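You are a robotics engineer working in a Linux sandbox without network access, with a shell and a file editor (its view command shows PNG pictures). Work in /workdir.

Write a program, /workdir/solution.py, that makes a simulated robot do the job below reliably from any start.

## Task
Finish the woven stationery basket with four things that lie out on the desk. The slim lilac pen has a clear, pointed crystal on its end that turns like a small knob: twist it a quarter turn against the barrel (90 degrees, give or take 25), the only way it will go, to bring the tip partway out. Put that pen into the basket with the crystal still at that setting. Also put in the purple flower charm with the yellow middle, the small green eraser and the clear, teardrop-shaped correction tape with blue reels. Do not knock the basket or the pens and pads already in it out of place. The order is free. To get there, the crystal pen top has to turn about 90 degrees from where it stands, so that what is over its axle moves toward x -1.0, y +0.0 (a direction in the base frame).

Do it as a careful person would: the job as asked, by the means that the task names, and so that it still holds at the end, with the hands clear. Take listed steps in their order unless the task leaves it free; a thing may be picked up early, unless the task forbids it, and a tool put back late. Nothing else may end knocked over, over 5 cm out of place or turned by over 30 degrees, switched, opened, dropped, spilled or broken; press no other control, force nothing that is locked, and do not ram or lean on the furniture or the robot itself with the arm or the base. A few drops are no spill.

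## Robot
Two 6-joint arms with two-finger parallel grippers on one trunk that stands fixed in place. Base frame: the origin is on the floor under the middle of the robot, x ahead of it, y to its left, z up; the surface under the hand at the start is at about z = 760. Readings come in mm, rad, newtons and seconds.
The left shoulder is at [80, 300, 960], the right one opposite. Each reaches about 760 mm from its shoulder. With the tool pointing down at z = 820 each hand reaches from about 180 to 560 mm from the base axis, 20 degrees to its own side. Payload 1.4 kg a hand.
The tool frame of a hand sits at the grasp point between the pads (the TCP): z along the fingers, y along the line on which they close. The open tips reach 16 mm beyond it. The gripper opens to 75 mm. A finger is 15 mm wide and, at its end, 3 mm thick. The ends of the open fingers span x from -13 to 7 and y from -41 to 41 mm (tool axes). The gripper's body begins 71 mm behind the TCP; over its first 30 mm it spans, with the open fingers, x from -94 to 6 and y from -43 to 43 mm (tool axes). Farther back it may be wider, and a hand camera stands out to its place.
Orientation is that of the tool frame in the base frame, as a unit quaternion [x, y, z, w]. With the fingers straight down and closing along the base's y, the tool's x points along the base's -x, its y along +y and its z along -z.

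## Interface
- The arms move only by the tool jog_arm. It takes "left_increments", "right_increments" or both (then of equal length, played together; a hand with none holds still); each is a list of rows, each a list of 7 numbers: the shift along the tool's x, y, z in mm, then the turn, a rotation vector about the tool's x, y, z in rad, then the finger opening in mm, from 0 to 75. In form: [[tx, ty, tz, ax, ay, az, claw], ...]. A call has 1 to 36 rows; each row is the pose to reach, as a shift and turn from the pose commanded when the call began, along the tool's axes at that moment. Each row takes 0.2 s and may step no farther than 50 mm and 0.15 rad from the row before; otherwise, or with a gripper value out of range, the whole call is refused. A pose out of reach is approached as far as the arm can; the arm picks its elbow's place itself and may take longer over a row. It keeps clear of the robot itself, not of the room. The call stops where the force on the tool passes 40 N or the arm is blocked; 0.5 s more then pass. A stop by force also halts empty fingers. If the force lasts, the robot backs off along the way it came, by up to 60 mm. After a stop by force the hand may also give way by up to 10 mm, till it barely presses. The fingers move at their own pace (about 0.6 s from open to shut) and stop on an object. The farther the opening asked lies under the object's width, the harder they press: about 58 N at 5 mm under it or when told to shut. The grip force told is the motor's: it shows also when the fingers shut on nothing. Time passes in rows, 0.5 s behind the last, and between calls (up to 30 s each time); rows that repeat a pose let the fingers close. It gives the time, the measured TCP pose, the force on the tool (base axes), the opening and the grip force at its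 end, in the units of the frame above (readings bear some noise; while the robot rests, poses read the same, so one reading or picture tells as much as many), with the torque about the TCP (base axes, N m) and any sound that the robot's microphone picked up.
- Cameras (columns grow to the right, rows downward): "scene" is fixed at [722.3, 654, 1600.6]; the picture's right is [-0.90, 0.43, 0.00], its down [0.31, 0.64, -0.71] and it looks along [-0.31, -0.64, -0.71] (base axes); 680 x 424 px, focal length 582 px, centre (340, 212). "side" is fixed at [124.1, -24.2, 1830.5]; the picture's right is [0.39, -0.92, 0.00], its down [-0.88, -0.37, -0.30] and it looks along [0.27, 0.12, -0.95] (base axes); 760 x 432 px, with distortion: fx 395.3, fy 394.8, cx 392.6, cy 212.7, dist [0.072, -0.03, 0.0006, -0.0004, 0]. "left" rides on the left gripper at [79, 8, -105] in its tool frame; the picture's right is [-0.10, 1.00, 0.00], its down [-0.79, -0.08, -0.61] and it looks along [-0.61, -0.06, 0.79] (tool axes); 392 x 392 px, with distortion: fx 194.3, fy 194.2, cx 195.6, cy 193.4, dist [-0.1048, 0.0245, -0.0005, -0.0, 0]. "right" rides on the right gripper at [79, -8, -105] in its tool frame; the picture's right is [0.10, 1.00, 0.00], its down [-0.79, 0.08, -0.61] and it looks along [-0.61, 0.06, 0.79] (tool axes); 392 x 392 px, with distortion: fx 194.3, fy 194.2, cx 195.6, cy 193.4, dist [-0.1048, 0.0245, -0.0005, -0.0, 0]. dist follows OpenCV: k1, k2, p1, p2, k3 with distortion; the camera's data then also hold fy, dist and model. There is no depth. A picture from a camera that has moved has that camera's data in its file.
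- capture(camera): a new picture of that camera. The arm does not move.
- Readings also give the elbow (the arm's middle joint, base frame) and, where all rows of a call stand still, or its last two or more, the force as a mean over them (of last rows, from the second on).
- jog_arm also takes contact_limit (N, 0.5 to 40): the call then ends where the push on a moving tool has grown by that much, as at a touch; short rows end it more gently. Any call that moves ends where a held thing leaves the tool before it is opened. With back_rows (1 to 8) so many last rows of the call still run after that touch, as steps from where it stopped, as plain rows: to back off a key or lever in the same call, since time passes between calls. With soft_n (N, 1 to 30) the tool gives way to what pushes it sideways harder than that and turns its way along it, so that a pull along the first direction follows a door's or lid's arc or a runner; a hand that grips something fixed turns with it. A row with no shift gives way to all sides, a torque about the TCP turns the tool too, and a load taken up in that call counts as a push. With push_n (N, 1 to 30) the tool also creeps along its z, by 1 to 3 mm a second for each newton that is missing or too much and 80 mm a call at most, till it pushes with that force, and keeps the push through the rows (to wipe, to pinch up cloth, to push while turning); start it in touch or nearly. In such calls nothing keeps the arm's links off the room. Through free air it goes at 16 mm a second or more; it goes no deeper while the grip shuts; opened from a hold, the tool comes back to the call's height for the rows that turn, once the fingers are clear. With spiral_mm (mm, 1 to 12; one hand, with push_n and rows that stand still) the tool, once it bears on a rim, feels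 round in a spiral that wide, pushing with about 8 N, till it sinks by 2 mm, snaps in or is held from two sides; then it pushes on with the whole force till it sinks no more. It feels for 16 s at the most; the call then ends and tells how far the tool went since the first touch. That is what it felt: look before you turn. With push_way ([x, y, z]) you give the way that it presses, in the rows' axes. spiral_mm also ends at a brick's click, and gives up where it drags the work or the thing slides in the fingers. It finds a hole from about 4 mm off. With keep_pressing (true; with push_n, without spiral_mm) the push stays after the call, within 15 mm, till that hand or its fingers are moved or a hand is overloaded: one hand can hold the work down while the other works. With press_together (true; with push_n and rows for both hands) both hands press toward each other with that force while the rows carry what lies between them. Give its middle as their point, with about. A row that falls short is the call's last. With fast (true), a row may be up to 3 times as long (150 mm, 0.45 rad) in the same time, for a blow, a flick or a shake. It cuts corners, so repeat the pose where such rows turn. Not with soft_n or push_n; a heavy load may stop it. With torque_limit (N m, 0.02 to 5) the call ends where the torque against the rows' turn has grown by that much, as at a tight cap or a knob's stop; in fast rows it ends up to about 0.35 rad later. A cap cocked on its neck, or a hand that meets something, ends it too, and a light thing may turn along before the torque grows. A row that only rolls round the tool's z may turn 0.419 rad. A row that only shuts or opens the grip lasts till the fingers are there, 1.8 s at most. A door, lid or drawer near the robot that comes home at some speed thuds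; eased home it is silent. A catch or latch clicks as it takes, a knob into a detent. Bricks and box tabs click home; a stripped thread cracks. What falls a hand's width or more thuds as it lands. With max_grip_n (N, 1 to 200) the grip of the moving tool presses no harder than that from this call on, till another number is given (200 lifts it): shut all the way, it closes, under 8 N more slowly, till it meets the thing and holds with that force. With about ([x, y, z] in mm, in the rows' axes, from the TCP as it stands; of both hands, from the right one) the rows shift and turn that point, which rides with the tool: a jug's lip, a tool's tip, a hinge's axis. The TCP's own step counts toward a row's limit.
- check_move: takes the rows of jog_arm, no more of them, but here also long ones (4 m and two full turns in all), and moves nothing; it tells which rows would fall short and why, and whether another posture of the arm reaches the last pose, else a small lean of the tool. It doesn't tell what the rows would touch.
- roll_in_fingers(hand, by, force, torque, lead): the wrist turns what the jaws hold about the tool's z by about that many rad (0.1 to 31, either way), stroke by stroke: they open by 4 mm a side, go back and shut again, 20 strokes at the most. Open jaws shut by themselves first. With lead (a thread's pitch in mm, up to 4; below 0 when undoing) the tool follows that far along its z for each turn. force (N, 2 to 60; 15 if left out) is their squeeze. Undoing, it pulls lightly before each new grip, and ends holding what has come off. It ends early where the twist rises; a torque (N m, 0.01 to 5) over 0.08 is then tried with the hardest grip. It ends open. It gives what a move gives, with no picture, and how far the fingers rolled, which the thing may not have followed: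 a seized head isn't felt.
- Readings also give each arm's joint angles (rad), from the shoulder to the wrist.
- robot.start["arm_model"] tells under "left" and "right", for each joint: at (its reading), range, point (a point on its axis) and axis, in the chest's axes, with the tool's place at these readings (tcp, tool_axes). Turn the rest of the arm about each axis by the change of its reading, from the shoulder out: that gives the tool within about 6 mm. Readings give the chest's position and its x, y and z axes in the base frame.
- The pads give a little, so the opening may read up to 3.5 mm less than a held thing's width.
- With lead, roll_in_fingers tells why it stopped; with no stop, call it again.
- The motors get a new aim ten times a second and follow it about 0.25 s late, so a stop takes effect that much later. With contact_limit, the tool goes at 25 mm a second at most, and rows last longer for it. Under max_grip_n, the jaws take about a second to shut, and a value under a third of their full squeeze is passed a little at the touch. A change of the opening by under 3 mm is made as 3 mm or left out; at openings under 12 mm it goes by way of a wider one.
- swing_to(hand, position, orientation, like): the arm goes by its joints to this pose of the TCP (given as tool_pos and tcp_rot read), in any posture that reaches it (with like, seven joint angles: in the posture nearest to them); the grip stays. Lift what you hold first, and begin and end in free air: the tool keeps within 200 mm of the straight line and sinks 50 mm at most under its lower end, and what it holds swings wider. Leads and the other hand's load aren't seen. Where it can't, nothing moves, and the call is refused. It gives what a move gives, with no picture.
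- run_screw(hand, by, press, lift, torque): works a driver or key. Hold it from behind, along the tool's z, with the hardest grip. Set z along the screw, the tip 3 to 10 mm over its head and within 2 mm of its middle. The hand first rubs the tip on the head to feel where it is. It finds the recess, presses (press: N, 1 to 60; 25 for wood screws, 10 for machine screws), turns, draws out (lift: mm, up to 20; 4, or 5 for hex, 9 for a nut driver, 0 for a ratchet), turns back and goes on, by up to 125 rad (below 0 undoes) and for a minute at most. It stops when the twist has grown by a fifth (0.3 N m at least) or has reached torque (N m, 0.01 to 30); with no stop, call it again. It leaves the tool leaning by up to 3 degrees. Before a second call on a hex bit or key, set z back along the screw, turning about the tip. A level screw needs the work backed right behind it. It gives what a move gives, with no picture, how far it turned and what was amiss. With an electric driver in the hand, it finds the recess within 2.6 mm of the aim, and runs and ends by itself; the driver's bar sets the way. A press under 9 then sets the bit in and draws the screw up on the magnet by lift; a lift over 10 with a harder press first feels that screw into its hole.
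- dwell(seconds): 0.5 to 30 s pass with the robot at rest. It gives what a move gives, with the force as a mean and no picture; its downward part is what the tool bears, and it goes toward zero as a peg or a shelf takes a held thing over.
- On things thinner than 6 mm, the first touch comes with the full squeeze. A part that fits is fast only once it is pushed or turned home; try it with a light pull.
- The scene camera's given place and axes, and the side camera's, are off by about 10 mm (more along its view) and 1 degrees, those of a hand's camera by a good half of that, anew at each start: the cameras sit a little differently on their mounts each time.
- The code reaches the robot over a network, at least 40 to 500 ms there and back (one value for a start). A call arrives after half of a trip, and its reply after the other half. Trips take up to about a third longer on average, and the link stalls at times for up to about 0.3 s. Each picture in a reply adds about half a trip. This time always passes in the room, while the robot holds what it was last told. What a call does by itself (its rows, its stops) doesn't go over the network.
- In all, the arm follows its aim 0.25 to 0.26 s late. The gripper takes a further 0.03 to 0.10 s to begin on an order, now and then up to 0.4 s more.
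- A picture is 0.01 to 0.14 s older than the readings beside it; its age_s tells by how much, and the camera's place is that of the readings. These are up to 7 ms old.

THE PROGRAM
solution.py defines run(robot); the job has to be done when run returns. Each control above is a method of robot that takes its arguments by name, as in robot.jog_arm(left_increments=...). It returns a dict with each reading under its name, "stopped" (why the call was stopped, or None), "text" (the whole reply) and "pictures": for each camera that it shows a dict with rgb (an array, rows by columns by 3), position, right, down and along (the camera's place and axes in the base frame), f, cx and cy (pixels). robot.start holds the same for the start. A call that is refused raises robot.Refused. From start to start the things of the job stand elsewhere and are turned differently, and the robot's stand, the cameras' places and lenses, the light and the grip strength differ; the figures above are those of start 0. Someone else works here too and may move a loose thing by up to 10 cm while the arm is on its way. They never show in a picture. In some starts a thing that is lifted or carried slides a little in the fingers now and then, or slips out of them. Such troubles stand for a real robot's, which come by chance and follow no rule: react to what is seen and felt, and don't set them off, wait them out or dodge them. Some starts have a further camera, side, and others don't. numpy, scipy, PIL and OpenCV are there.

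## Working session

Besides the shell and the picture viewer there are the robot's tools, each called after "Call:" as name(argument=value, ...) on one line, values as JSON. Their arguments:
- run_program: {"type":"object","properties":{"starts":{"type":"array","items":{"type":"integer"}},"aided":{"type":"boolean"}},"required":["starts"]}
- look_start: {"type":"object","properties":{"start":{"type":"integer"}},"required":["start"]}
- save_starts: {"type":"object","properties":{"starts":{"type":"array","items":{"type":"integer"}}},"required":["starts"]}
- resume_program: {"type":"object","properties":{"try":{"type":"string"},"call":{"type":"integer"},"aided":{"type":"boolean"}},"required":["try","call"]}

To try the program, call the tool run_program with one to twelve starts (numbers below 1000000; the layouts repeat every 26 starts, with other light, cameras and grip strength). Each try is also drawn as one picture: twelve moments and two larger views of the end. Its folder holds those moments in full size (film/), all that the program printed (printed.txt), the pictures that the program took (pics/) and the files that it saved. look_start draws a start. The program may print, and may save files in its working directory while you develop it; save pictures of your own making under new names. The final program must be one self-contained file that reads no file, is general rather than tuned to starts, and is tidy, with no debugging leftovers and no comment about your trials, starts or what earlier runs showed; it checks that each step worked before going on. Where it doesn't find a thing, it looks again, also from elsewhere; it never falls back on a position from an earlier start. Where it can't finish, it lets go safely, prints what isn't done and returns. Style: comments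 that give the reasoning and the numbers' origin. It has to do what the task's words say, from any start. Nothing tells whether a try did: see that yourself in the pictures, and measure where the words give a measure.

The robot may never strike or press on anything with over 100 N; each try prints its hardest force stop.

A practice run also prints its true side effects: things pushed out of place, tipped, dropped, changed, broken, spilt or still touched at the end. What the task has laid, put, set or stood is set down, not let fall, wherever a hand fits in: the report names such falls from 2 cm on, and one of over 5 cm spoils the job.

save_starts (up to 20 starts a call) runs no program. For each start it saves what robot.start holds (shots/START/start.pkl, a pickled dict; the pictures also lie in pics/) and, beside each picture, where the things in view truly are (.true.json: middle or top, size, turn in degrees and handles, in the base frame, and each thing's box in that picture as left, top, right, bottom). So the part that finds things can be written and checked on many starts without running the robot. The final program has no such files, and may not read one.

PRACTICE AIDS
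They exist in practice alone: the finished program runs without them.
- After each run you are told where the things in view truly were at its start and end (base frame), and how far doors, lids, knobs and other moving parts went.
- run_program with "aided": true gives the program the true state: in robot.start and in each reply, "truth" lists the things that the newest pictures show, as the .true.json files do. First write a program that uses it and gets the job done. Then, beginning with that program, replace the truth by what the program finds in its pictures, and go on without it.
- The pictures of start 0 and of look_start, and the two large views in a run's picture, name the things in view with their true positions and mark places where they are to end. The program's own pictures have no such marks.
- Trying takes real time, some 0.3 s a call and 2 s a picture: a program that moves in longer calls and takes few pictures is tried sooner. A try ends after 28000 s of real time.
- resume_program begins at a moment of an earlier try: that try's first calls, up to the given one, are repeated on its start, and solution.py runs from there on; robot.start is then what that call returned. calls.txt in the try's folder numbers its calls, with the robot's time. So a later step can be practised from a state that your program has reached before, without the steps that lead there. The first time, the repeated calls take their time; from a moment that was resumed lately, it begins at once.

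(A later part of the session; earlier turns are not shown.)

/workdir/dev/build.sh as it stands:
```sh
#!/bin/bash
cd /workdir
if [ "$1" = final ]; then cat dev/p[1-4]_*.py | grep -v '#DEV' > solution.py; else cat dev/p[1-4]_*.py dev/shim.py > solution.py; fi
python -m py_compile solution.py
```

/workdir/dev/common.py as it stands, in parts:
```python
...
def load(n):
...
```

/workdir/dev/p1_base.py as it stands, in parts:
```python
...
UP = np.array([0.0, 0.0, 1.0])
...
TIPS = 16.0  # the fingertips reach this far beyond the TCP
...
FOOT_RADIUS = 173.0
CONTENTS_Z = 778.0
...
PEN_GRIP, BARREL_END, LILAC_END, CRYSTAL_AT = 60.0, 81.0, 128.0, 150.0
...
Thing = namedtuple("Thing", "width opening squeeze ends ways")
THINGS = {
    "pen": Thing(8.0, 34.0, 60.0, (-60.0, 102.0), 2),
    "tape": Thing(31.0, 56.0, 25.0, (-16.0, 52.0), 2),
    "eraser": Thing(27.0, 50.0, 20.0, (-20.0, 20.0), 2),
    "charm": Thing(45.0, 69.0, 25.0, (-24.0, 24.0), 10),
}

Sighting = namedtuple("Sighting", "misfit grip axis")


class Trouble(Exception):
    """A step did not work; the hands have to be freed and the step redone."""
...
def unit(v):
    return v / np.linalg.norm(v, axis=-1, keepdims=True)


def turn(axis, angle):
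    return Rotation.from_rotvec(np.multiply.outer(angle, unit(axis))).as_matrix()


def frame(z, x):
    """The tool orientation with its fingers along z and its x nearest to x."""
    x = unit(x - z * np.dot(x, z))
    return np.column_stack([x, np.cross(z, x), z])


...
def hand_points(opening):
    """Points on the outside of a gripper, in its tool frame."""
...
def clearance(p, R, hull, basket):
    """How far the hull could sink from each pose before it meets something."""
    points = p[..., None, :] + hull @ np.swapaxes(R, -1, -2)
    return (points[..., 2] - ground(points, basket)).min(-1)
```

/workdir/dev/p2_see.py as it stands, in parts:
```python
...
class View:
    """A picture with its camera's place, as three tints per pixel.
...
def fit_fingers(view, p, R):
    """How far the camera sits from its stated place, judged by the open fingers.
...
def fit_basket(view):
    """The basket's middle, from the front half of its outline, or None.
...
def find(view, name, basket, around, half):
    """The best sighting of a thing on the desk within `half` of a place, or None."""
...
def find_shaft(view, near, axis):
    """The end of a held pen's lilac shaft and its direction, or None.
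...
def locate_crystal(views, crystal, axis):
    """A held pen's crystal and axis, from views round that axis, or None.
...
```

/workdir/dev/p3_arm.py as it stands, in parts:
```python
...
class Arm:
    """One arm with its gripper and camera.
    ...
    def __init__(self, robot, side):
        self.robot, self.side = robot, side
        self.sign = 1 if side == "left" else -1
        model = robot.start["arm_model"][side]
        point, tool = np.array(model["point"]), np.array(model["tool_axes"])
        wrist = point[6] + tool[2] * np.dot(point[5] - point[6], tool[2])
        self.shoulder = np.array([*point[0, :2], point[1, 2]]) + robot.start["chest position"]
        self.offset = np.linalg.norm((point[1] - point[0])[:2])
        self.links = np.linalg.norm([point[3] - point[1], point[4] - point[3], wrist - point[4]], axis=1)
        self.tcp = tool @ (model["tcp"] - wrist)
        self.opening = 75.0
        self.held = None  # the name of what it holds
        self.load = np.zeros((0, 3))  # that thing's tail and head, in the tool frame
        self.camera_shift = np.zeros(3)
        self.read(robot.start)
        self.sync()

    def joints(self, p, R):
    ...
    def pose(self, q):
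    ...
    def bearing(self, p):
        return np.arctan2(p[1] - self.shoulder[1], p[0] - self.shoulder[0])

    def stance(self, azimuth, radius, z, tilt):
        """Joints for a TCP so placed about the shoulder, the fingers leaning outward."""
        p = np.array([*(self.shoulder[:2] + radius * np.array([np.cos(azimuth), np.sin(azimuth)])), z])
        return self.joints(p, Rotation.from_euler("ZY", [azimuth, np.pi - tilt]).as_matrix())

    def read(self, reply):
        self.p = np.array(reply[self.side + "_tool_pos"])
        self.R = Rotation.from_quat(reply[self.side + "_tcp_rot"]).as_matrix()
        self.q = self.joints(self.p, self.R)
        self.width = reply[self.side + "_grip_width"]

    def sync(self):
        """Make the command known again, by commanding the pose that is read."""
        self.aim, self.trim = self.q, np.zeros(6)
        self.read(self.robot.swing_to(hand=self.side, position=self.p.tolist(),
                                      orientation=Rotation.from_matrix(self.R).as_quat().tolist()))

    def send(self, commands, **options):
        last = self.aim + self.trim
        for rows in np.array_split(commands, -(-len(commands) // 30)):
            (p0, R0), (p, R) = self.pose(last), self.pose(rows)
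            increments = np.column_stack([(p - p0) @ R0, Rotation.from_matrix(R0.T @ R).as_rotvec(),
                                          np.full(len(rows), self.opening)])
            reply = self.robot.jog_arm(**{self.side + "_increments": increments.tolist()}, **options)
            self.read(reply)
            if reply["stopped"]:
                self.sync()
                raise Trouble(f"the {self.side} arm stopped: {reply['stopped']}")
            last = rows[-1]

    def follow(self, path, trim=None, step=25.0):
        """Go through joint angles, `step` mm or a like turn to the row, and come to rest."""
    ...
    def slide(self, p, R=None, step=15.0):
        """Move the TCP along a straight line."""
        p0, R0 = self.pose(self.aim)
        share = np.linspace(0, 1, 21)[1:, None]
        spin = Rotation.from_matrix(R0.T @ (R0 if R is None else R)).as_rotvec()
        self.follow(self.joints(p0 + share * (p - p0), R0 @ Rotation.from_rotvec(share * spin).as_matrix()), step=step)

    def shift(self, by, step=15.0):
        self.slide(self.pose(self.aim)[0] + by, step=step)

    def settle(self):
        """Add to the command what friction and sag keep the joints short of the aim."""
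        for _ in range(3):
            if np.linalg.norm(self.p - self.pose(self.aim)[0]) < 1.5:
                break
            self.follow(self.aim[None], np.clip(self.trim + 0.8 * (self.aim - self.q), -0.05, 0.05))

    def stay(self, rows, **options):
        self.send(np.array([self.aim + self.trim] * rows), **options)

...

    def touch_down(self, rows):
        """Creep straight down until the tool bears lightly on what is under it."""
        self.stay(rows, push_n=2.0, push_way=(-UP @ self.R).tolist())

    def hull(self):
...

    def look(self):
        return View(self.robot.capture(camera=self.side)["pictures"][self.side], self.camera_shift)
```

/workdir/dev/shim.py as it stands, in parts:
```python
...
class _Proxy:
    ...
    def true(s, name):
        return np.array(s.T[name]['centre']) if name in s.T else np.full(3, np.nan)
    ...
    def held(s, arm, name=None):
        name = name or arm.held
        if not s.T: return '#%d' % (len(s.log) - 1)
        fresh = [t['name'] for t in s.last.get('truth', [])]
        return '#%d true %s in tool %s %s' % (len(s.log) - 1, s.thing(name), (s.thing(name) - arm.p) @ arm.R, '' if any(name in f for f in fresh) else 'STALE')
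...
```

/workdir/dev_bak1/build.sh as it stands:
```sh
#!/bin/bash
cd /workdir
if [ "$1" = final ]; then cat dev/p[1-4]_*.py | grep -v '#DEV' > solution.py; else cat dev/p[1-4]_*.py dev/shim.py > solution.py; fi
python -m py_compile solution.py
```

```bash
cd /workdir; cat > dev/p4_job.py <<'E'
# ----------------------------------------------------------------- the job

class Job:
    def __init__(self, robot):
        self.robot = robot
        self.arms = [Arm(robot, "left"), Arm(robot, "right")]
        self.basket = None
        self.spots = []  # where things have been set down in the basket
        self.stowed = set()  # what has last left a hand over the basket
        self.turned = 0.0  # how far the crystal has been turned
        self.source = None  # the tool pose at which the held thing was taken

    # -- getting about

    def travel(self, arm, goal, gap=25.0):
        """Go to these joint angles, arching over the basket as far as needed."""
        share = np.linspace(0, 1, 41)[1:, None]
        for arch in np.arange(0, 0.8, 0.05):
            path = arm.aim + share * (goal - arm.aim)
            path[:-1, 1] -= arch * np.sin(np.pi * share[:-1, 0]) ** 0.7
            if self.basket is None:
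                break
            room = clearance(*arm.pose(path), arm.hull(), self.basket)
            if room.min() >= min(gap, room[0], room[-1]) - 2:
                break
        else:
            raise Trouble("there is no clear way past the basket")
        arm.follow(path, np.zeros(6))

    def park(self, arm):
        self.travel(arm, arm.home)

    def above(self, arm, p, R, height):
        """Joints for hovering over a grasp, leaning outward where reach demands it."""
        across = turn(UP, arm.bearing(p)) @ (0, -1, 0)
        q = arm.joints(p + height * UP, turn(across, np.radians(range(0, 50, 3))) @ R)
        fits = np.flatnonzero(arm.slack(q) > 0.03)
        if not len(fits):
            raise Trouble("there is no room above the grasp")
        return q[fits[0]]

    # -- looking

    def prepare(self):
        """Find the basket, and each hand camera's true place on its gripper."""
        for arm in self.arms:
            self.park(arm)
        places = [fit_basket(View(self.robot.capture(camera="scene")["pictures"]["scene"]))]
        for arm in self.arms:
            pictures = [self.robot.start["pictures"][arm.side]]
            for azimuth in (-0.1, -0.45, -0.7):
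                self.travel(arm, arm.stance(azimuth * arm.sign, 430, 1000, 0.45))
                pictures.append(arm.picture())
            # In the mean of several pictures the background blurs and the fingers stay sharp.
            mean = View(pictures[-1])
            mean.tints = np.mean([View(picture).tints for picture in pictures], 0)
            arm.camera_shift, contrast = fit_fingers(mean, arm.p, arm.R)
            fits = [fit_basket(View(picture, arm.camera_shift)) for picture in pictures[1:]]
            print(arm.side, 'shift', arm.camera_shift, round(contrast, 2), fits)  #DEV
            fits = [fit for fit in fits if fit is not None]
            places.append(np.median(fits, 0) if fits else None)
            self.park(arm)
        places = [place for place in places if place is not None]
        if not places:
            raise Trouble("the basket is not to be seen")
        self.basket = np.mean(places, 0)
        print('basket', self.basket, places, 'true', DEV.true('woven basket'))  #DEV

    def sweep(self, arms, rings):
        """Views of the desk from rings of (radius, tilt, first azimuth) about each shoulder."""
        for (radius, tilt, first), arm in product(rings, arms):
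            for azimuth in first - 0.43 * np.arange(4):
                self.travel(arm, arm.stance(azimuth * arm.sign, radius, 940, tilt))
                yield arm, arm.look()
            self.park(arm)

    def search(self, name):
        """Sweep the desk until the thing is seen clearly. Returns the best sighting, or None."""
        arms = self.arms if name in ("charm", "eraser") else self.arms[::-1]
        best = None
        for arm, view in self.sweep(arms, ((330, 0.1, 0.45), (220, 0.0, 0.65), (430, 0.3, 0.55))):
            seen = find(view, name, self.basket, arm.p, 330)
            print('search', name, arm.side, seen and (round(seen.misfit, 2), seen.grip))  #DEV
            if seen and seen.misfit < (best.misfit if best else LIKELY):
                best = seen
            if best and best.misfit < CLEAR:
                self.park(arm)
                break
        return best

    def left_out(self):
        """The things that are still to be seen on the desk."""
        names = set()
        for arm, view in self.sweep(self.arms, ((350, 0.15, 0.45),)):
            for name in THINGS:
                seen = find(view, name, self.basket, arm.p, 330)
                if seen and seen.misfit < 0.45: print('left out', name, arm.side, round(seen.misfit, 2), seen.grip)  #DEV
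                if seen and seen.misfit < CLEAR:
                    names.add(name)
        return names

    # -- taking from the desk

    def plan_grasp(self, arm, name, seen):
        """The cost and the tool pose of the best grasp with this arm, or None."""
        thing, best = THINGS[name], None
        hull = hand_points(thing.opening)
        for way, lean in product(range(thing.ways), np.radians(range(-40, 41, 10))):
            x = turn(UP, 2 * np.pi * way / thing.ways) @ seen.axis
            # Leaning about the closing line keeps both tips on the desk.
            R = frame(-UP, x) @ turn(np.array([0.0, 1.0, 0.0]), lean)
            p = seen.grip + 2 * UP - R @ (0, 0, TIPS - 2)
            slack = arm.slack(arm.joints(p + np.outer((-10, 25), UP), R)).min()
            if slack < 0.04 or clearance(p, R, hull, self.basket) < -3:
                continue
            cost = 3 * abs(lean) + max(0.5 - slack, 0)
            if best is None or cost < best[0]:
                best = cost, p, R
        return best

    def choose_arm(self, name, seen):
        """The arm with the easiest grasp and the shortest reach into the basket."""
        costs = {arm: plan[0] + np.linalg.norm(arm.shoulder - self.basket) / 100
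                 for arm in self.arms if (plan := self.plan_grasp(arm, name, seen))}
        if not costs:
            raise Trouble(f"the {name} lies where neither hand can take it")
        return min(costs, key=costs.get)

    def aim_at(self, arm, name, seen):
        """Bring the open fingers just over the thing, looking after every move.

        The arm's readings are off by a centimetre, but camera and fingers are
        off together, so the error shrinks as the fingers close in.
        """
        height = 85
        for _ in range(8):
            plan = self.plan_grasp(arm, name, seen)
            if plan is None:
                raise Trouble(f"the {name} is out of the {arm.side} arm's reach")
            _, p, R = plan
            off = np.linalg.norm((arm.p - p)[:2])
            if height == 22 and off < 3:
                return seen, p, R
            height = 22 if off < 30 else 85
            if height == 22:
                arm.slide(p + height * UP, R)
                arm.settle()
            else:
                self.travel(arm, self.above(arm, p, R, height))
            seen = find(arm.look(), name, self.basket, seen.grip, 200)
            print('look', name, height, seen and round(seen.misfit, 2), 'off', None if seen is None else (seen.grip - arm.p) @ arm.R)  #DEV
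            if seen is None or seen.misfit > LIKELY:
                raise Trouble(f"the {name} is not where it was seen")
        raise Trouble(f"the hand does not come to rest over the {name}")

    def pick(self, arm, name, seen):
        thing = THINGS[name]
        arm.grip(75)
        seen, p, R = self.aim_at(arm, name, seen)
        arm.grip(thing.opening)
        arm.touch_down()
        print('touched', arm.p, (seen.grip - arm.p) @ arm.R)  #DEV
        arm.grip(0, thing.squeeze)
        print('gripped', arm.width, arm.p)  #DEV
        if abs(arm.width - thing.width) > 0.2 * thing.width + 1:
            raise Trouble(f"the fingers did not close properly on the {name}")
        self.stowed.discard(name)
        self.source = p, R
        arm.held, arm.load = name, np.outer(thing.ends, seen.axis @ R) + (0, 0, 10)
        arm.shift(45 * UP)
        arm.sync()
        print('lifted', arm.width, arm.p, DEV.held(arm))  #DEV

    def lay(self, arm, p, R):
        """Set the held thing down on the desk."""
        self.travel(arm, self.above(arm, p, R, 45))
        arm.slide(p + 15 * UP, R)
        arm.touch_down()
        arm.release(THINGS[arm.held].opening)
        arm.shift(45 * UP)

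    # -- turning the crystal

    def present(self, holder):
        """Hold the pen up, crystal toward the other hand. Returns crystal, axis, holder's z."""
        # Steep and leaning to the other side, it leaves both wrists far from
        # their limits, and the open desk lies under it and behind it in the views.
        axis = Rotation.from_euler("ZY", [-105 * holder.sign, 27], degrees=True).apply(UP)
        crystal = np.array([self.basket[0] - 360, 30.0 * holder.sign, 940.0])
        fingers = unit(axis * axis[2] - UP)
        facing = np.sign(holder.load[1, 0])  # +1 with the crystal on the camera's side
        tcp = crystal - (CRYSTAL_AT - PEN_GRIP) * axis - 12 * fingers
        self.travel(holder, holder.joints(tcp, frame(fingers, facing * axis)))
        holder.settle()
        shaft = find_shaft(holder.look(), holder.p + holder.R @ (65, 0, 12), holder.R[:, 0])
        if shaft is None:
            raise Trouble("the pen does not show in the hand")
        reach = (shaft[0] - holder.p) @ holder.R[:, 0]
        grip = LILAC_END - reach if facing > 0 else reach
        print('presented', holder.side, facing, 'grip', grip, DEV.held(holder))  #DEV
        if not 25 < grip < BARREL_END - 6:
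            raise Trouble("the pen is not held by its barrel")
        return crystal + (PEN_GRIP - grip) * axis, axis, fingers

    def twist(self, holder):
        twister = self.arms[holder is self.arms[0]]
        crystal, axis, fingers = self.present(holder)

        def rolled(roll):
            return frame(-axis, turn(-axis, roll) @ fingers)

        # The pen is located by the twisting hand's own camera, rolled round it.
        twister.grip(75)
        self.travel(twister, twister.joints(crystal + 90 * axis, rolled(0)))
        for standoff, rolls in ((45, (-60, 0, 60)), (12, (70, 0, -70))):
            views = []
            for roll in np.radians(rolls):
                twister.slide(crystal + standoff * axis, rolled(roll))
                twister.settle()
                views.append(twister.look())
            found = locate_crystal(views, crystal, axis)
            if found is None:
                raise Trouble("the crystal cannot be made out")
            print('pen at', found[0] - crystal, np.degrees(found[1] - axis), 'vs true', (found[0] - DEV.crystal()[0]) @ rolled(0))  #DEV
            crystal, axis = found

        def clasp(roll):
            """The tool pose with the middle of the pads on the crystal."""
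            return crystal + rolled(roll) @ (3, 0, 0), rolled(roll)

        # The six-sided crystal lay on a flat, so there are flats 30 degrees round.
        first = np.radians(30)
        twister.slide(*clasp(first))
        twister.settle()
        print('before', DEV.crystal())  #DEV
        twister.grip(25)
        twister.grip(0, 20)
        print('closed', twister.width, DEV.crystal())  #DEV
        # The crystal turns anticlockwise seen from its point; 4 degrees go into play.
        angle = QUARTER_TURN - self.turned + np.radians(4)
        for roll in np.linspace(first, first - angle, 5)[1:]:
            if not 8.5 < twister.width < 17:  # the crystal is 13 to 16 across, the shaft 8
                raise Trouble("the fingers do not have the crystal")
            before = twister.R
            try:
                twister.slide(*clasp(roll), step=10)
            finally:
                self.turned += Rotation.from_matrix(twister.R @ before.T).as_rotvec() @ axis
            print('twisted', round(np.degrees(self.turned)), twister.width, DEV.crystal())  #DEV
        twister.grip(50)
        twister.shift(70 * axis)
        self.park(twister)

    # -- setting down in the basket

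    def plan_drop(self, arm, name, load):
        """The joints, the spot and the height of the lowest release over the contents."""
        hull = np.vstack([hand_points(THINGS[name].width + 12), load])
        rolls = [side * roll for side in (1, -1) for roll in range(60, 111, 10)]
        angles = np.radians(list(product((-25, -12, 0, 12, 25), range(115, 161, 4), rolls)))
        R = Rotation.from_euler("ZYZ", angles + (arm.bearing(self.basket), 0, 0)).as_matrix()
        best = None
        for dx, dy in product(range(-70, 11, 10), range(-60, 61, 15)):
            spot = self.basket + (dx, dy, 0)
            p = spot - R @ (0, 0, 10)
            p[:, 2] -= clearance(p, R, hull, self.basket)
            q = arm.joints(p, R)
            height = (p + R @ (0, 0, 10))[:, 2] - CONTENTS_Z
            crowd = sum(max(50 - np.linalg.norm(spot - other), 0) for other in self.spots)
            cost = height + 0.15 * crowd + 0.04 * np.hypot(dx + 25, dy - 20)
            cost[arm.slack(q) < 0.08] = np.inf
            i = cost.argmin()
            if best is None or cost[i] < best[0]:
                best = cost[i], q[i], spot, height[i]
        return best[1:]

    def place(self, arm):
        name = arm.held
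        q, spot, height = self.plan_drop(arm, name, arm.load)
        print('drop', name, arm.side, spot - self.basket, round(height), np.degrees(q))  #DEV
        self.spots.append(spot)
        lift = np.array([0.0, -1.0, 0.0, 0.0, 0.0, 0.0])  # raises the hand 700 mm to the rad
        self.travel(arm, q + 0.15 * lift)
        arm.settle()
        arm.follow(np.linspace(arm.aim, q + 0.02 * lift, 10), step=12)
        print('low', arm.p, arm.p - arm.pose(arm.aim)[0], DEV.held(arm))  #DEV
        arm.touch_down()
        print('touched', arm.p, arm.p - arm.pose(q)[0], DEV.held(arm))  #DEV
        if arm.p[2] > max(arm.pose(q)[0][2] + 18, CONTENTS_Z + 45):
            arm.follow(np.linspace(arm.aim, q + 0.15 * lift, 10))
            raise Trouble(f"the {name} does not get down into the basket")
        arm.sync()
        arm.shift(8 * UP)  # takes the load off, which the joints' friction would keep
        print('eased', arm.p, DEV.held(arm))  #DEV
        DEV.z0 = DEV.thing(name)  #DEV
        arm.release(arm.width + 12)
        self.stowed.add(name)
        arm.shift(-30 * arm.R[:, 2] + 15 * UP, step=8)
        print('PLACED', name, arm.side, 'planned', round(height), 'moved', DEV.thing(name) - DEV.z0, 'rel', DEV.thing(name) - DEV.true('woven basket'))  #DEV
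        arm.follow(np.linspace(arm.aim, arm.aim + 0.13 * lift, 10))
        self.park(arm)

    # -- the whole

    def recover(self):
        """Free both hands and park them; the empty one first, as it may be at the crystal."""
        for arm in sorted(self.arms, key=lambda arm: arm.held is not None):
            arm.sync()
            if arm.held and arm.width > SHUT:
                self.lay(arm, *self.source)
            elif np.abs(arm.q - arm.home).max() > 0.1:
                if arm.held and np.linalg.norm((arm.p - self.basket)[:2]) < FOOT_RADIUS:
                    self.stowed.add(arm.held)
                arm.release(arm.width + 20)
                arm.back_off()
            self.park(arm)

    def attempt(self, step, *arguments):
        """Do a step, and again after each trouble. Returns its result, or None."""
        troubled = False
        for _ in range(ATTEMPTS):
            try:
                if troubled:
                    self.recover()
                return step(*arguments)
            except (Trouble, self.robot.Refused) as trouble:
                print(f"Trying again: {trouble}.")
                troubled = True

    def stow(self, name):
        seen = self.search(name)
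        if seen is None:
            if name in self.stowed:
                return
            raise Trouble(f"the {name} is not to be seen on the desk")
        arm = self.choose_arm(name, seen)
        self.pick(arm, name, seen)
        if name == "pen" and self.turned < QUARTER_TURN - TURN_SLACK:
            self.twist(arm)
        self.place(arm)


def run(robot):
    job = Job(robot)
    job.attempt(job.prepare)
    if job.basket is None:
        print("Nothing is done: the basket was not found.")
        return
    to_do = set(THINGS)
    for _ in range(2):
        # The pen goes last, so that nothing set down after it pushes at the crystal.
        for name in sorted(to_do, key=("tape", "eraser", "charm", "pen").index):
            job.attempt(job.stow, name)
        job.attempt(job.recover)
        to_do = job.attempt(job.left_out) or set()
        if not to_do:
            break
    for name in sorted(to_do | set(THINGS) - job.stowed):
        print(f"Not done: the {name} is not in the basket.")
    if abs(job.turned - QUARTER_TURN) > TURN_SLACK:
        print("Not done: the crystal is not at a quarter turn.")
E
python - <<'E'
s=open('/workdir/dev/p3_arm.py').read()
s=s.replace('''        self.camera_shift = np.zeros(3)
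        self.read''','''        self.camera_shift = np.zeros(3)
        self.home = self.stance(0.35 * self.sign, 290, 940, 0)
        self.read''')
s=s.replace('''                raise Trouble(f"the {self.side} arm stopped: {reply['stopped']}")
''','''                raise Trouble(reply["stopped"])
            if self.held and self.width < SHUT:
                self.sync()
                raise Trouble(f"the {self.held} has slipped out of the fingers")
''')
s=s.replace('''    def touch_down(self, rows):
        """Creep straight down until the tool bears lightly on what is under it."""
        self.stay(rows, push_n=2.0, push_way=(-UP @ self.R).tolist())
''','''    def release(self, opening):
        self.held, self.load = None, np.zeros((0, 3))
        self.grip(opening)

    def touch_down(self):
        """Creep straight down, 45 mm at most, until the tool bears lightly on something."""
        self.stay(14, push_n=2.0, push_way=(-UP @ self.R).tolist())

    def back_off(self):
        """Draw the fingers straight back, up to 70 mm, as far as the joints allow."""
        p, R = self.pose(self.aim)
        path = self.joints(p - np.outer(range(5, 71, 5), R[:, 2]), R)
        path = path[np.cumprod(self.slack(path) > 0) > 0]
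        if len(path):
            self.follow(path, step=15)
''')
s=s.replace('''    def look(self):
        return View(self.robot.capture(camera=self.side)["pictures"][self.side], self.camera_shift)
''','''    def picture(self):
        return self.robot.capture(camera=self.side)["pictures"][self.side]

    def look(self):
        return View(self.picture(), self.camera_shift)
''')
open('/workdir/dev/p3_arm.py','w').write(s)
s=open('/workdir/dev/p1_base.py').read()
s=s.replace('''Sighting = namedtuple("Sighting", "misfit grip axis")
''','''# misfit: the relative error of the patch's size against the thing's.
Sighting = namedtuple("Sighting", "misfit grip axis")
CLEAR, LIKELY = 0.2, 0.3

QUARTER_TURN = np.pi / 2
TURN_SLACK = np.radians(12)  # half of what the task allows
SHUT = 2.0  # a smaller opening means that the fingers are empty
ATTEMPTS = 6
''')
s=s.replace('"pen": Thing(8.0,','"pen": Thing(6.5,').replace('"tape": Thing(31.0','"tape": Thing(30.0').replace('"eraser": Thing(27.0','"eraser": Thing(25.0')
open('/workdir/dev/p1_base.py','w').write(s)
E
dev/build.sh; python - <<'E'
import numpy as np
from scipy.spatial.transform import Rotation
print(Rotation.from_euler("ZY", [105, 27], degrees=True).apply([0,0,1]))
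E
```

```text
[-0.11750139  0.43852115  0.89100652]
```

Call:
run_program(starts=[3,10,0,13], aided=true)

```text
start 3: the program ran to its end; ended at 908 s after 544 calls; force stops 0; side effects: flower charm was let fall 3 cm into its place; picture: runs/013_start3/film.png
truly, at the start (base frame, mm): lilac crystal pen middle [380.0, -123.0, 764.0], turned 0.0 degrees; crystal pen top middle [381.0, -211.0, 766.0], turned to 0.0 degrees (shut 0.0, open 180.0); woven basket middle [733.0, -55.0, 809.0], turned -90.0 degrees; flower charm middle [315.0, 45.0, 766.0], turned 166.0 degrees; marbled eraser middle [519.0, 318.0, 765.0], turned -25.0 degrees; correction tape middle [458.0, -453.0, 766.0], turned -155.0 degrees; correction tape supply reel middle [450.0, -438.0, 765.0], turned to -0.0 degrees (shut 0.0, open 360.0); correction tape takeup reel middle [458.0, -455.0, 765.0], turned to -0.0 degrees (shut 0.0, open 360.0); order pad middle [635.0, 290.0, 764.0], turned -86.0 degrees; cream note card middle [590.0, 440.0, 761.0], turned -90.0 degrees; floral pocket mirror middle [591.0, 105.0, 765.0], turned -130.0 degrees; long marker cap middle [621.0, -118.0, 775.0], turned 83.0 degrees; white pencil middle [675.0, -113.0, 774.0], turned 83.0 degrees; green note card middle [690.0, 440.0, 761.0], turned -90.0 degrees; black twin marker middle [686.0, -126.0, 775.0], turned 83.0 degrees; paper flower middle [640.0, 535.0, 760.0], turned -80.0 degrees
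truly, at the end (base frame, mm): lilac crystal pen middle [770.0, -46.0, 781.0], turned -155.0 degrees; crystal pen top middle [735.0, 34.0, 784.0], turned to 89.0 degrees (shut 0.0, open 180.0); woven basket middle [732.0, -55.0, 809.0], turned -90.0 degrees; flower charm middle [739.0, -55.0, 783.0], turned -45.0 degrees; marbled eraser middle [719.0, -18.0, 779.0], turned 143.0 degrees; correction tape middle [690.0, -45.0, 783.0], turned -164.0 degrees; cream note card middle [590.0, 440.0, 761.0], turned -90.0 degrees; order pad middle [635.0, 290.0, 764.0], turned -86.0 degrees; ink pad lid middle [584.0, 630.0, 775.0], turned to -0.0 degrees (shut 0.0, open 178.0); paper flower middle [640.0, 535.0, 760.0], turned -80.0 degrees; ink pad middle [584.0, 630.0, 767.0], turned -90.0 degrees; green note card middle [690.0, 440.0, 761.0], turned -90.0 degrees; floral pocket mirror middle [591.0, 105.0, 765.0], turned -130.0 degrees; long marker cap middle [621.0, -118.0, 775.0], turned 83.0 degrees
truly, parts that move: crystal pen top turns from 0 (shut) to 180 (open) degrees: 0 at the start, 0 to 89 on the way, 89 at the end; correction tape supply reel turns from 0 (shut) to 360 (open) degrees: -0 at the start, -0 to -0 on the way, 0 at the end; correction tape takeup reel turns from 0 (shut) to 360 (open) degrees: -0 at the start, -0 to -0 on the way, 0 at the end; ink pad lid turns from 0 (shut) to 178 (open) degrees: -0 at the start, -0 to -0 on the way, -0 at the end; grey floral bag clip lever turns from 0 (shut) to 20 (open) degrees: -0 at the start, -0 to -0 on the way, -0 at the end; lemon print bag clip lever turns from 0 (shut) to 20 (open) degrees: -0 at the start, -0 to -0 on the way, -0 at the end; label maker power key slides from 0 (shut) to 2 (open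) mm: -0 at the start, -0 to -0 on the way, -0 at the end; label maker print key slides from 0 (shut) to 2 (open) mm: -0 at the start, -0 to -0 on the way, -0 at the end
ape left None
search tape left None
search tape left (0.22, array([230.9, 130.6, 760. ]))
search tape left (0.08, array([186.9,  82.7, 760. ]))
look tape 85 0.15 off [123.6  51.9 106.3]
look tape 85 0.34 off [111.6  64.8 105.8]
Trying again: the tape is not where it was seen.
search eraser left (0.22, array([319. , 760.2, 760. ]))
search eraser left None
search eraser left None
search eraser left None
search eraser right (1.2, array([249.1, 454.7, 760. ]))
search eraser right (1.47, array([228. , 452.4, 760. ]))
search eraser right None
search eraser right None
search eraser left (0.51, array([264.6, 768.1, 760. ]))
search eraser left (0.84, array([210.5, 725.4, 760. ]))
search eraser left None
search eraser left None
search eraser right None
search eraser right None
search eraser right None
search eraser right None
search eraser left (0.66, array([237.4, 754.4, 760. ]))
search eraser left (1.36, array([317.4, 823.8, 760. ]))
search eraser left None
search eraser left None
search eraser right None
search eraser right None
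search eraser right None
search eraser right None
look eraser 85 1.03 off [-116.3  -24.   135.1]
Trying again: the eraser is not where it was seen.
search eraser left (0.41, array([321.2, 759.9, 760. ]))
search eraser left None
search eraser left None
search eraser left None
search eraser right None
search eraser right None
search eraser right None
search eraser right None
search eraser left (1.01, array([207.1, 735.5, 760. ]))
search eraser left None
search eraser left None
search eraser left None
search eraser right None
search eraser right None
search eraser right None
search eraser right None
search eraser left (0.98, array([354.3, 795.5, 760. ]))
search eraser left None
search eraser left None
search eraser left None
search eraser right None
search eraser right None
search eraser right None
search eraser right None
left out eraser left 0.07 [331.2 762.5 760. ]
left out tape left 0.38 [708.9 410.  760. ]
left out tape left 0.22 [544.3 401.5 760. ]
left out tape left 0.09 [194.3  80.2 760. ]
left out charm right 0.27 [ 519.7 -758.9  760. ]
left out tape right 0.22 [218.4 -80.4 760. ]
left out tape right 0.03 [208.9 -90.4 760. ]
Not done: the eraser is not in the basket.
Not done: the tape is not in the basket.
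MOVED [('teal highlighter', 3, -2), ('lemon print bag clip lever', 6, 0), ('lemon print bag clip', 7, 3), ('floral click pen', 4, -2), ('teal highlighter cap', 2, -2), ('floral washi tape', 10, 4), ('magenta washi tape', 6, -8)]

start 10: the program ran to its end; ended at 440 s after 219 calls; force stops 0; side effects: none; picture: runs/013_start10/film.png
truly, at the start (base frame, mm): lilac crystal pen middle [380.0, -23.0, 764.0], turned 0.0 degrees; crystal pen top middle [381.0, -111.0, 766.0], turned to 0.0 degrees (shut 0.0, open 180.0); woven basket middle [733.0, 45.0, 809.0], turned -90.0 degrees; flower charm middle [364.0, 198.0, 766.0], turned 40.0 degrees; marbled eraser middle [297.0, 307.0, 765.0], turned 97.0 degrees; correction tape middle [501.0, -280.0, 766.0], turned 46.0 degrees; correction tape takeup reel middle [500.0, -278.0, 765.0], turned to -0.0 degrees (shut 0.0, open 360.0); correction tape supply reel middle [513.0, -291.0, 765.0], turned to -0.0 degrees (shut 0.0, open 360.0); floral pocket mirror middle [591.0, 205.0, 765.0], turned -130.0 degrees; order pad middle [635.0, 390.0, 764.0], turned -86.0 degrees; grey floral bag clip lever middle [620.0, 118.0, 781.0], turned to -0.0 degrees (shut 0.0, open 20.0); grey floral bag clip middle [622.0, 120.0, 775.0], turned -55.0 degrees; cream note card middle [590.0, 540.0, 761.0], turned -90.0 degrees; lemon print bag clip lever middle [627.0, 82.0, 781.0], turned to -0.0 degrees (shut 0.0, open 20.0); lemon print bag clip middle [630.0, 83.0, 775.0], turned -69.0 degrees; pink flower magnet middle [688.0, 148.0, 783.0], turned -90.0 degrees
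truly, at the end (base frame, mm): lilac crystal pen middle [749.0, -46.0, 800.0], turned 171.0 degrees; crystal pen top middle [751.0, 40.0, 781.0], turned to 87.0 degrees (shut 0.0, open 180.0); woven basket middle [733.0, 45.0, 809.0], turned -90.0 degrees; flower charm middle [776.0, 28.0, 781.0], turned 17.0 degrees; marbled eraser middle [725.0, 68.0, 774.0], turned -27.0 degrees; correction tape middle [738.0, -39.0, 789.0], turned -173.0 degrees; cream note card middle [590.0, 540.0, 761.0], turned -90.0 degrees; order pad middle [635.0, 390.0, 764.0], turned -86.0 degrees; floral pocket mirror middle [591.0, 205.0, 765.0], turned -130.0 degrees; blue card offcut middle [660.0, -570.0, 760.0], turned -28.0 degrees; green note card middle [690.0, 540.0, 761.0], turned -90.0 degrees; paper flower middle [640.0, 635.0, 760.0], turned -80.0 degrees; grey floral bag clip lever middle [619.0, 118.0, 781.0], turned to -0.0 degrees (shut 0.0, open 20.0); box lid middle [620.0, -710.0, 857.0], turned -90.0 degrees; grey floral bag clip middle [621.0, 120.0, 775.0], turned -55.0 degrees; gift box middle [620.0, -710.0, 808.0], turned -90.0 degrees
truly, parts that move: crystal pen top turns from 0 (shut) to 180 (open) degrees: 0 at the start, 0 to 87 on the way, 87 at the end; correction tape takeup reel turns from 0 (shut) to 360 (open) degrees: -0 at the start, -0 to -0 on the way, -0 at the end; correction tape supply reel turns from 0 (shut) to 360 (open) degrees: -0 at the start, -0 to -0 on the way, -0 at the end; grey floral bag clip lever turns from 0 (shut) to 20 (open) degrees: -0 at the start, -0 to -0 on the way, -0 at the end; lemon print bag clip lever turns from 0 (shut) to 20 (open) degrees: -0 at the start, -0 to -0 on the way, -0 at the end; label maker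 power key slides from 0 (shut) to 2 (open) mm: -0 at the start, -0 to -0 on the way, -0 at the end; label maker print key slides from 0 (shut) to 2 (open) mm: -0 at the start, -0 to -0 on the way, -0 at the end; label maker space key slides from 0 (shut) to 2 (open) mm: -0 at the start, -0 to -0 on the way, -0 at the end
.1] #109 true [360. 200. 798.] in tool [ 4.  -2.3  8.2] 
drop charm left [10. 30.  0.] 28 [-22.5  84.8  12.9  29.4   0.9  99.3]
low [754.6  62.7 828.5] [1.4 0.4 2.2] #113 true [757.  59. 813.] in tool [-4.5 -9.9 11.9] 
touched [760.7  60.1 811. ] [10.1 -3.3 -1.1] #114 true [764.  57. 798.] in tool [-3.3 -8.2 10.6] 
eased [760.6  59.7 813.7] #116 true [764.  57. 798.] in tool [ -3.3 -10.5  12. ] 
PLACED charm left planned 28 moved [  7. -24. -16.] rel [ 38. -12. -27.]
search pen right None
search pen right (0.2, array([370.9, -66.8, 760. ]))
look pen 85 0.04 off [ 14.    4.3 104.1]
look pen 22 0.05 off [ 1.2  0.5 38.3]
touched [380.7 -58.8 777.5] [ 2.2  0.1 17.5]
gripped 6.1 [375.3 -57.7 777.1]
lifted 6.1 [374.3 -56.2 797.8] #138 true [374. -22. 784.] in tool [34.  -1.7 14.2] 
presented left -1.0 grip 69.04090960871689 #142 true [397.  85. 827.] in tool [36.6 -7.2 13.8] 
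   residuals [4.268237662130776, 1.8386849937633405, 2.6032625516599803]
pen at [ 4.8 16.1 -4.9] [ 1.1 -0.   0.1] vs true [-13.    1.5   2.1]
   residuals [2.183663761262396, 2.0577981754372536, 3.311864909936833]
pen at [-3.6  0.8  2.3] [-0.3  0.1 -0. ] vs true [-12.5   4.9   0.4]
before (array([391.9,  38.6, 924. ]), array([-0.1, -0.4,  0.9]), 0.0)
closed 10.7 (array([391.1,  39.7, 924.1]), array([-0. , -0.4,  0.9]), -0.0)
twisted 22 10.4 (array([393. ,  40.4, 921.9]), array([-0.1, -0.5,  0.9]), 18.7)
twisted 46 10.4 (array([393. ,  40.3, 920.9]), array([-0.1, -0.5,  0.9]), 41.4)
twisted 70 10.4 (array([392.9,  40.2, 920.8]), array([-0.1, -0.5,  0.9]), 64.4)
twisted 93 10.4 (array([393.9,  41.2, 919.8]), array([-0.1, -0.5,  0.9]), 87.0)
drop pen left [-20. -45.   0.] 17 [ -22.    85.6   13.6   27.8    0.5 -100.3]
low [723.5 -13.  813.5] [ 0.1 -0.3 -2. ] #189 true [730. -43. 806.] in tool [25.8  0.8 18.2] 
touched [732.7 -17.3 806.9] [12.1 -5.7  5.6] #190 true [739. -47. 803.] in tool [25.9 -0.8 16.3] 
eased [733.1 -16.6 809.4] #192 true [739. -48. 803.] in tool [27.2  1.7 17.8] 
PLACED pen left planned 17 moved [10.  2. -3.] rel [ 16. -91.  -9.]
left out tape left 0.33 [721.6 632.  760. ]
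left out tape left 0.27 [223.1  75.9 760. ]
left out tape left 0.31 [209.1  64.3 760. ]
left out charm right 0.34 [ 679.4 -669.5  760. ]
left out tape right 0.22 [ 264.8 -137.   760. ]
left out tape right 0.37 [223.4 -67.6 760. ]
MOVED [('long marker cap', 2, 0), ('white pencil', 2, 0), ('black twin marker', 2, 0), ('biscuit clip lever', 2, 0), ('floral washi tape', 9, 0), ('magenta washi tape', 2, -2)]

start 0: the program ran to its end; ended at 414 s after 216 calls; force stops 0; side effects: none; picture: runs/013_start0/film.png
truly, at the start (base frame, mm): lilac crystal pen middle [330.0, -23.0, 764.0], turned 0.0 degrees; crystal pen top middle [331.0, -111.0, 766.0], turned to 0.0 degrees (shut 0.0, open 180.0); woven basket middle [683.0, 45.0, 809.0], turned -90.0 degrees; flower charm middle [303.0, 321.0, 766.0], turned -164.0 degrees; marbled eraser middle [233.0, 302.0, 765.0], turned -163.0 degrees; correction tape middle [397.0, -177.0, 766.0], turned -134.0 degrees; correction tape takeup reel middle [398.0, -179.0, 765.0], turned to 0.0 degrees (shut 0.0, open 360.0); correction tape supply reel middle [385.0, -166.0, 765.0], turned to 0.0 degrees (shut 0.0, open 360.0); floral pocket mirror middle [541.0, 205.0, 765.0], turned -130.0 degrees; order pad middle [585.0, 390.0, 764.0], turned -86.0 degrees; grey floral bag clip lever middle [570.0, 118.0, 781.0], turned to -0.0 degrees (shut 0.0, open 20.0); grey floral bag clip middle [572.0, 120.0, 775.0], turned -55.0 degrees; lemon print bag clip lever middle [577.0, 82.0, 781.0], turned to -0.0 degrees (shut 0.0, open 20.0); pink flower magnet middle [638.0, 148.0, 783.0], turned -90.0 degrees; lemon print bag clip middle [580.0, 83.0, 775.0], turned -69.0 degrees; cream note card middle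 [540.0, 540.0, 761.0], turned -90.0 degrees
truly, at the end (base frame, mm): lilac crystal pen middle [696.0, -5.0, 786.0], turned -174.0 degrees; crystal pen top middle [692.0, 82.0, 793.0], turned to 16.6 degrees (shut 0.0, open 180.0); woven basket middle [683.0, 45.0, 809.0], turned -90.0 degrees; flower charm middle [698.0, 86.0, 781.0], turned 177.0 degrees; marbled eraser middle [627.0, 17.0, 781.0], turned -3.0 degrees; correction tape middle [659.0, 69.0, 785.0], turned -145.0 degrees; order pad middle [585.0, 390.0, 764.0], turned -86.0 degrees; cream note card middle [540.0, 540.0, 761.0], turned -90.0 degrees; floral pocket mirror middle [541.0, 205.0, 765.0], turned -130.0 degrees; blue card offcut middle [610.0, -570.0, 760.0], turned -28.0 degrees; green note card middle [640.0, 540.0, 761.0], turned -90.0 degrees; paper flower middle [590.0, 635.0, 760.0], turned -80.0 degrees; grey floral bag clip lever middle [569.0, 118.0, 781.0], turned to -0.0 degrees (shut 0.0, open 20.0); box lid middle [570.0, -710.0, 857.0], turned -90.0 degrees; grey floral bag clip middle [571.0, 120.0, 775.0], turned -55.0 degrees; gift box middle [570.0, -710.0, 808.0], turned -90.0 degrees
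truly, parts that move: crystal pen top turns from 0 (shut) to 180 (open) degrees: 0 at the start, 0 to 16.7 on the way, 16.6 at the end; correction tape takeup reel turns from 0 (shut) to 360 (open) degrees: 0 at the start, 0 to 0.2 on the way, 0.2 at the end; correction tape supply reel turns from 0 (shut) to 360 (open) degrees: 0 at the start, 0 to 1 on the way, 1 at the end; grey floral bag clip lever turns from 0 (shut) to 20 (open) degrees: -0 at the start, -0 to -0 on the way, -0 at the end; lemon print bag clip lever turns from 0 (shut) to 20 (open) degrees: -0 at the start, -0 to -0 on the way, -0 at the end; label maker power key slides from 0 (shut) to 2 (open) mm: -0 at the start, -0 to -0 on the way, -0 at the end; biscuit clip lever turns from 0 (shut) to 16 (open) degrees: -0 at the start, -0 to -0 on the way, -0 at the end; ink pad lid turns from 0 (shut) to 178 (open) degrees: -0 at the start, -0 to -0 on the way, -0 at the end
6 324.4 818.2] #104 true [301. 322. 806.] in tool [-2.5  2.5 12.1] 
drop charm left [-10.  60.   0.] 19 [-23.9  76.3  16.8  58.6   6.2  98.6]
low [678.8  92.6 823.8] [ 0.9 -1.1  5.2] #109 true [684.  94. 806.] in tool [ 0.6 -5.5 17.8] 
touched [686.4  90.3 812.9] [11.2 -4.6  6.9] #110 true [693.  92. 796.] in tool [ 1.3 -4.9 17.5] 
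eased [687.5  90.4 825.3] #112 true [694.  92. 807.] in tool [ 0.8 -5.7 18.6] 
PLACED charm left planned 19 moved [ -2.  -4. -23.] rel [  9.  43. -25.]
search pen right None
search pen right (0.49, array([337.5, -76.1, 760. ]))
search pen right (0.06, array([336. , -42.1, 760. ]))
look pen 85 0.04 off [-23.1  -7.  105.1]
look pen 22 0.05 off [-0.3 -5.5 38.5]
look pen 22 0.07 off [ 1.9 -0.4 36.6]
touched [325.3 -70.2 779.3] [ 5.  -2.2 19.2]
gripped 6.7 [327.7 -70.6 779.1]
lifted 6.7 [323.5 -62.  798.3] #140 true [329. -16. 784.] in tool [45.4  7.7 15.3] 
presented left -1.0 grip 74.9962669948614 #143 true [348.  86. 825.] in tool [38.3  2.6 11.9] 
   residuals [0.5256557711689203, 0.6747534197454937, 0.25078323627277777]
pen at [ 3.7 10.2 -0.4] [-0.2  2.2  1. ] vs true [-4.6  1.2 -2.1]
   residuals [0.754706692962737, 0.030134957338194625, 0.7263408580553915]
pen at [-3.4  1.2  1.1] [-0.8 -0.6 -0.4] vs true [-5.3  4.7 -3.3]
before (array([335.8,  43.4, 922.3]), array([-0.1, -0.4,  0.9]), 0.0)
closed 11.1 (array([334.8,  43.5, 922.3]), array([-0.1, -0.4,  0.9]), 0.0)
twisted 22 11.1 (array([336.8,  44.4, 921.3]), array([-0.1, -0.4,  0.9]), 10.9)
twisted 45 11.1 (array([337.8,  45.4, 921.3]), array([-0.1, -0.4,  0.9]), 12.0)
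twisted 69 11.1 (array([337.8,  45.4, 920.3]), array([-0.1, -0.4,  0.9]), 16.2)
twisted 92 11.1 (array([337.8,  44.4, 920.3]), array([-0.1, -0.4,  0.9]), 16.7)
drop pen left [-10.   0.   0.] 12 [ -23.3   79.5   12.    58.1   13.5 -111.8]
low [680.9  30.3 822.2] [ 3.5 -2.3 11.1] #186 true [682.   0. 797.] in tool [29.8 14.9 21. ] 
touched [691.7  26.2 812.2] [17.1 -7.6 14.1] #187 true [697.  -5. 786.] in tool [30.2 13.9 24.1] 
eased [691.5  26.9 819.6] #189 true [696.  -5. 792.] in tool [30.8 15.5 24.7] 
PLACED pen left planned 12 moved [ 0.  0. -6.] rel [ 13. -50. -23.]
left out charm left 0.32 [593.4 660.9 760. ]
left out tape left 0.22 [205.5  95.1 760. ]
left out tape right 0.34 [208.6 -94.4 760. ]
MOVED [('long marker cap', 4, 0), ('teal highlighter', 11, 4), ('floral click pen', 9, 3), ('black twin marker', 4, 0), ('giant paper clip', 3, 1), ('teal highlighter cap', 13, 4), ('floral washi tape', 12, -13)]

start 13: the program ran to its end; ended at 1047 s after 620 calls; force stops 0; side effects: none; picture: runs/013_start13/film.png
truly, at the start (base frame, mm): lilac crystal pen middle [280.0, -123.0, 764.0], turned 0.0 degrees; crystal pen top middle [281.0, -211.0, 766.0], turned to 0.0 degrees (shut 0.0, open 180.0); woven basket middle [633.0, -55.0, 809.0], turned -90.0 degrees; flower charm middle [395.0, 95.0, 766.0], turned 104.0 degrees; marbled eraser middle [386.0, 221.0, 765.0], turned 83.0 degrees; correction tape middle [247.0, -274.0, 766.0], turned -96.0 degrees; order pad middle [535.0, 290.0, 764.0], turned -86.0 degrees; correction tape takeup reel middle [249.0, -274.0, 765.0], turned to -0.0 degrees (shut 0.0, open 360.0); correction tape supply reel middle [230.0, -272.0, 765.0], turned to -0.0 degrees (shut 0.0, open 360.0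); cream note card middle [490.0, 440.0, 761.0], turned -90.0 degrees; floral pocket mirror middle [491.0, 105.0, 765.0], turned -130.0 degrees; long marker cap middle [521.0, -118.0, 775.0], turned 83.0 degrees; green note card middle [590.0, 440.0, 761.0], turned -90.0 degrees; white pencil middle [575.0, -113.0, 774.0], turned 83.0 degrees; empty tape core middle [650.0, -350.0, 767.0], turned -90.0 degrees; black twin marker middle [586.0, -126.0, 775.0], turned 83.0 degrees
truly, at the end (base frame, mm): lilac crystal pen middle [650.0, -45.0, 776.0], turned 73.0 degrees; crystal pen top middle [630.0, 39.0, 788.0], turned to 93.5 degrees (shut 0.0, open 180.0); woven basket middle [633.0, -55.0, 809.0], turned -90.0 degrees; flower charm middle [556.0, -80.0, 784.0], turned -11.0 degrees; marbled eraser middle [584.0, 1.0, 783.0], turned -34.0 degrees; correction tape middle [617.0, -45.0, 783.0], turned -158.0 degrees; cream note card middle [490.0, 440.0, 761.0], turned -90.0 degrees; order pad middle [535.0, 290.0, 764.0], turned -86.0 degrees; paper flower middle [540.0, 535.0, 760.0], turned -80.0 degrees; green note card middle [590.0, 440.0, 761.0], turned -90.0 degrees; ink pad lid middle [484.0, 630.0, 775.0], turned to -0.0 degrees (shut 0.0, open 178.0); ink pad middle [484.0, 630.0, 767.0], turned -90.0 degrees; empty tape core middle [650.0, -350.0, 767.0], turned -90.0 degrees; long marker cap middle [521.0, -118.0, 775.0], turned 83.0 degrees; floral pocket mirror middle [492.0, 106.0, 765.0], turned -131.0 degrees; label maker power key middle [687.0, -492.0, 801.0], slid to -0.0 (shut 0.0, open 2.0)
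truly, parts that move: crystal pen top turns from 0 (shut) to 180 (open) degrees: 0 at the start, 0 to 93.5 on the way, 93.5 at the end; correction tape takeup reel turns from 0 (shut) to 360 (open) degrees: -0 at the start, -0 to -0 on the way, -0 at the end; correction tape supply reel turns from 0 (shut) to 360 (open) degrees: -0 at the start, -0 to -0 on the way, -0 at the end; ink pad lid turns from 0 (shut) to 178 (open) degrees: -0 at the start, -0 to -0 on the way, -0 at the end; blue pocket notebook cover turns from 0 (shut) to 175 (open) degrees: -0 at the start, -0 to -0 on the way, -0 at the end; grey floral bag clip lever turns from 0 (shut) to 20 (open) degrees: -0 at the start, -0 to -0 on the way, -0 at the end; lemon print bag clip lever turns from 0 (shut) to 20 (open) degrees: -0 at the start, -0 to -0 on the way, -0 at the end; biscuit clip lever turns from 0 (shut) to 16 (open) degrees: -0 at the start, -0 to -0 on the way, -0 at the end
 None
search tape right None
search tape right None
search tape left (0.43, array([602.1, 648.1, 760. ]))
search tape left None
search tape left (0.22, array([500.2, 391.3, 760. ]))
search tape left None
look tape 85 None off None
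Trying again: the tape is not where it was seen.
search tape right None
search tape right None
search tape right None
search tape right None
search tape left None
search tape left None
search tape left None
search tape left None
search tape right None
search tape right None
search tape right None
search tape right None
search tape left None
search tape left None
search tape left None
search tape left None
search tape right None
search tape right None
search tape right None
search tape right None
search tape left None
search tape left (0.2, array([602. , 588.7, 760. ]))
search tape left (0.2, array([496.6, 391.2, 760. ]))
search tape left None
Trying again: the tape lies where neither hand can take it.
search tape right None
search tape right None
search tape right None
search tape right None
search tape left None
search tape left None
search tape left None
search tape left None
search tape right None
search tape right None
search tape right None
search tape right None
search tape left None
search tape left None
search tape left None
search tape left None
search tape right None
search tape right None
search tape right None
search tape right (0.1, array([575.4, 263.7, 760. ]))
look tape 85 None off None
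Trying again: the tape is not where it was seen.
search tape right None
search tape right None
search tape right None
search tape right (0.34, array([174.6, -32. , 760. ]))
search tape left None
search tape left None
search tape left None
search tape left None
search tape right None
search tape right None
search tape right None
search tape right None
search tape left None
search tape left None
search tape left None
search tape left None
search tape right None
search tape right None
search tape right None
search tape right (0.37, array([594.9, 297.4, 760. ]))
search tape left None
search tape left None
search tape left (0.21, array([498.1, 390.4, 760. ]))
search tape left None
look tape 85 None off None
Trying again: the tape is not where it was seen.
left out tape left 0.14 [464.3 401.7 760. ]
left out tape left 0.42 [161.7 -12.6 760. ]
Not done: the tape is not in the basket.
MOVED [('yellow flower magnet', 7, 4), ('lemon print bag clip', 3, 0), ('floral click pen', 3, 0), ('floral washi tape', 6, 0), ('magenta washi tape', 2, 0)]
```

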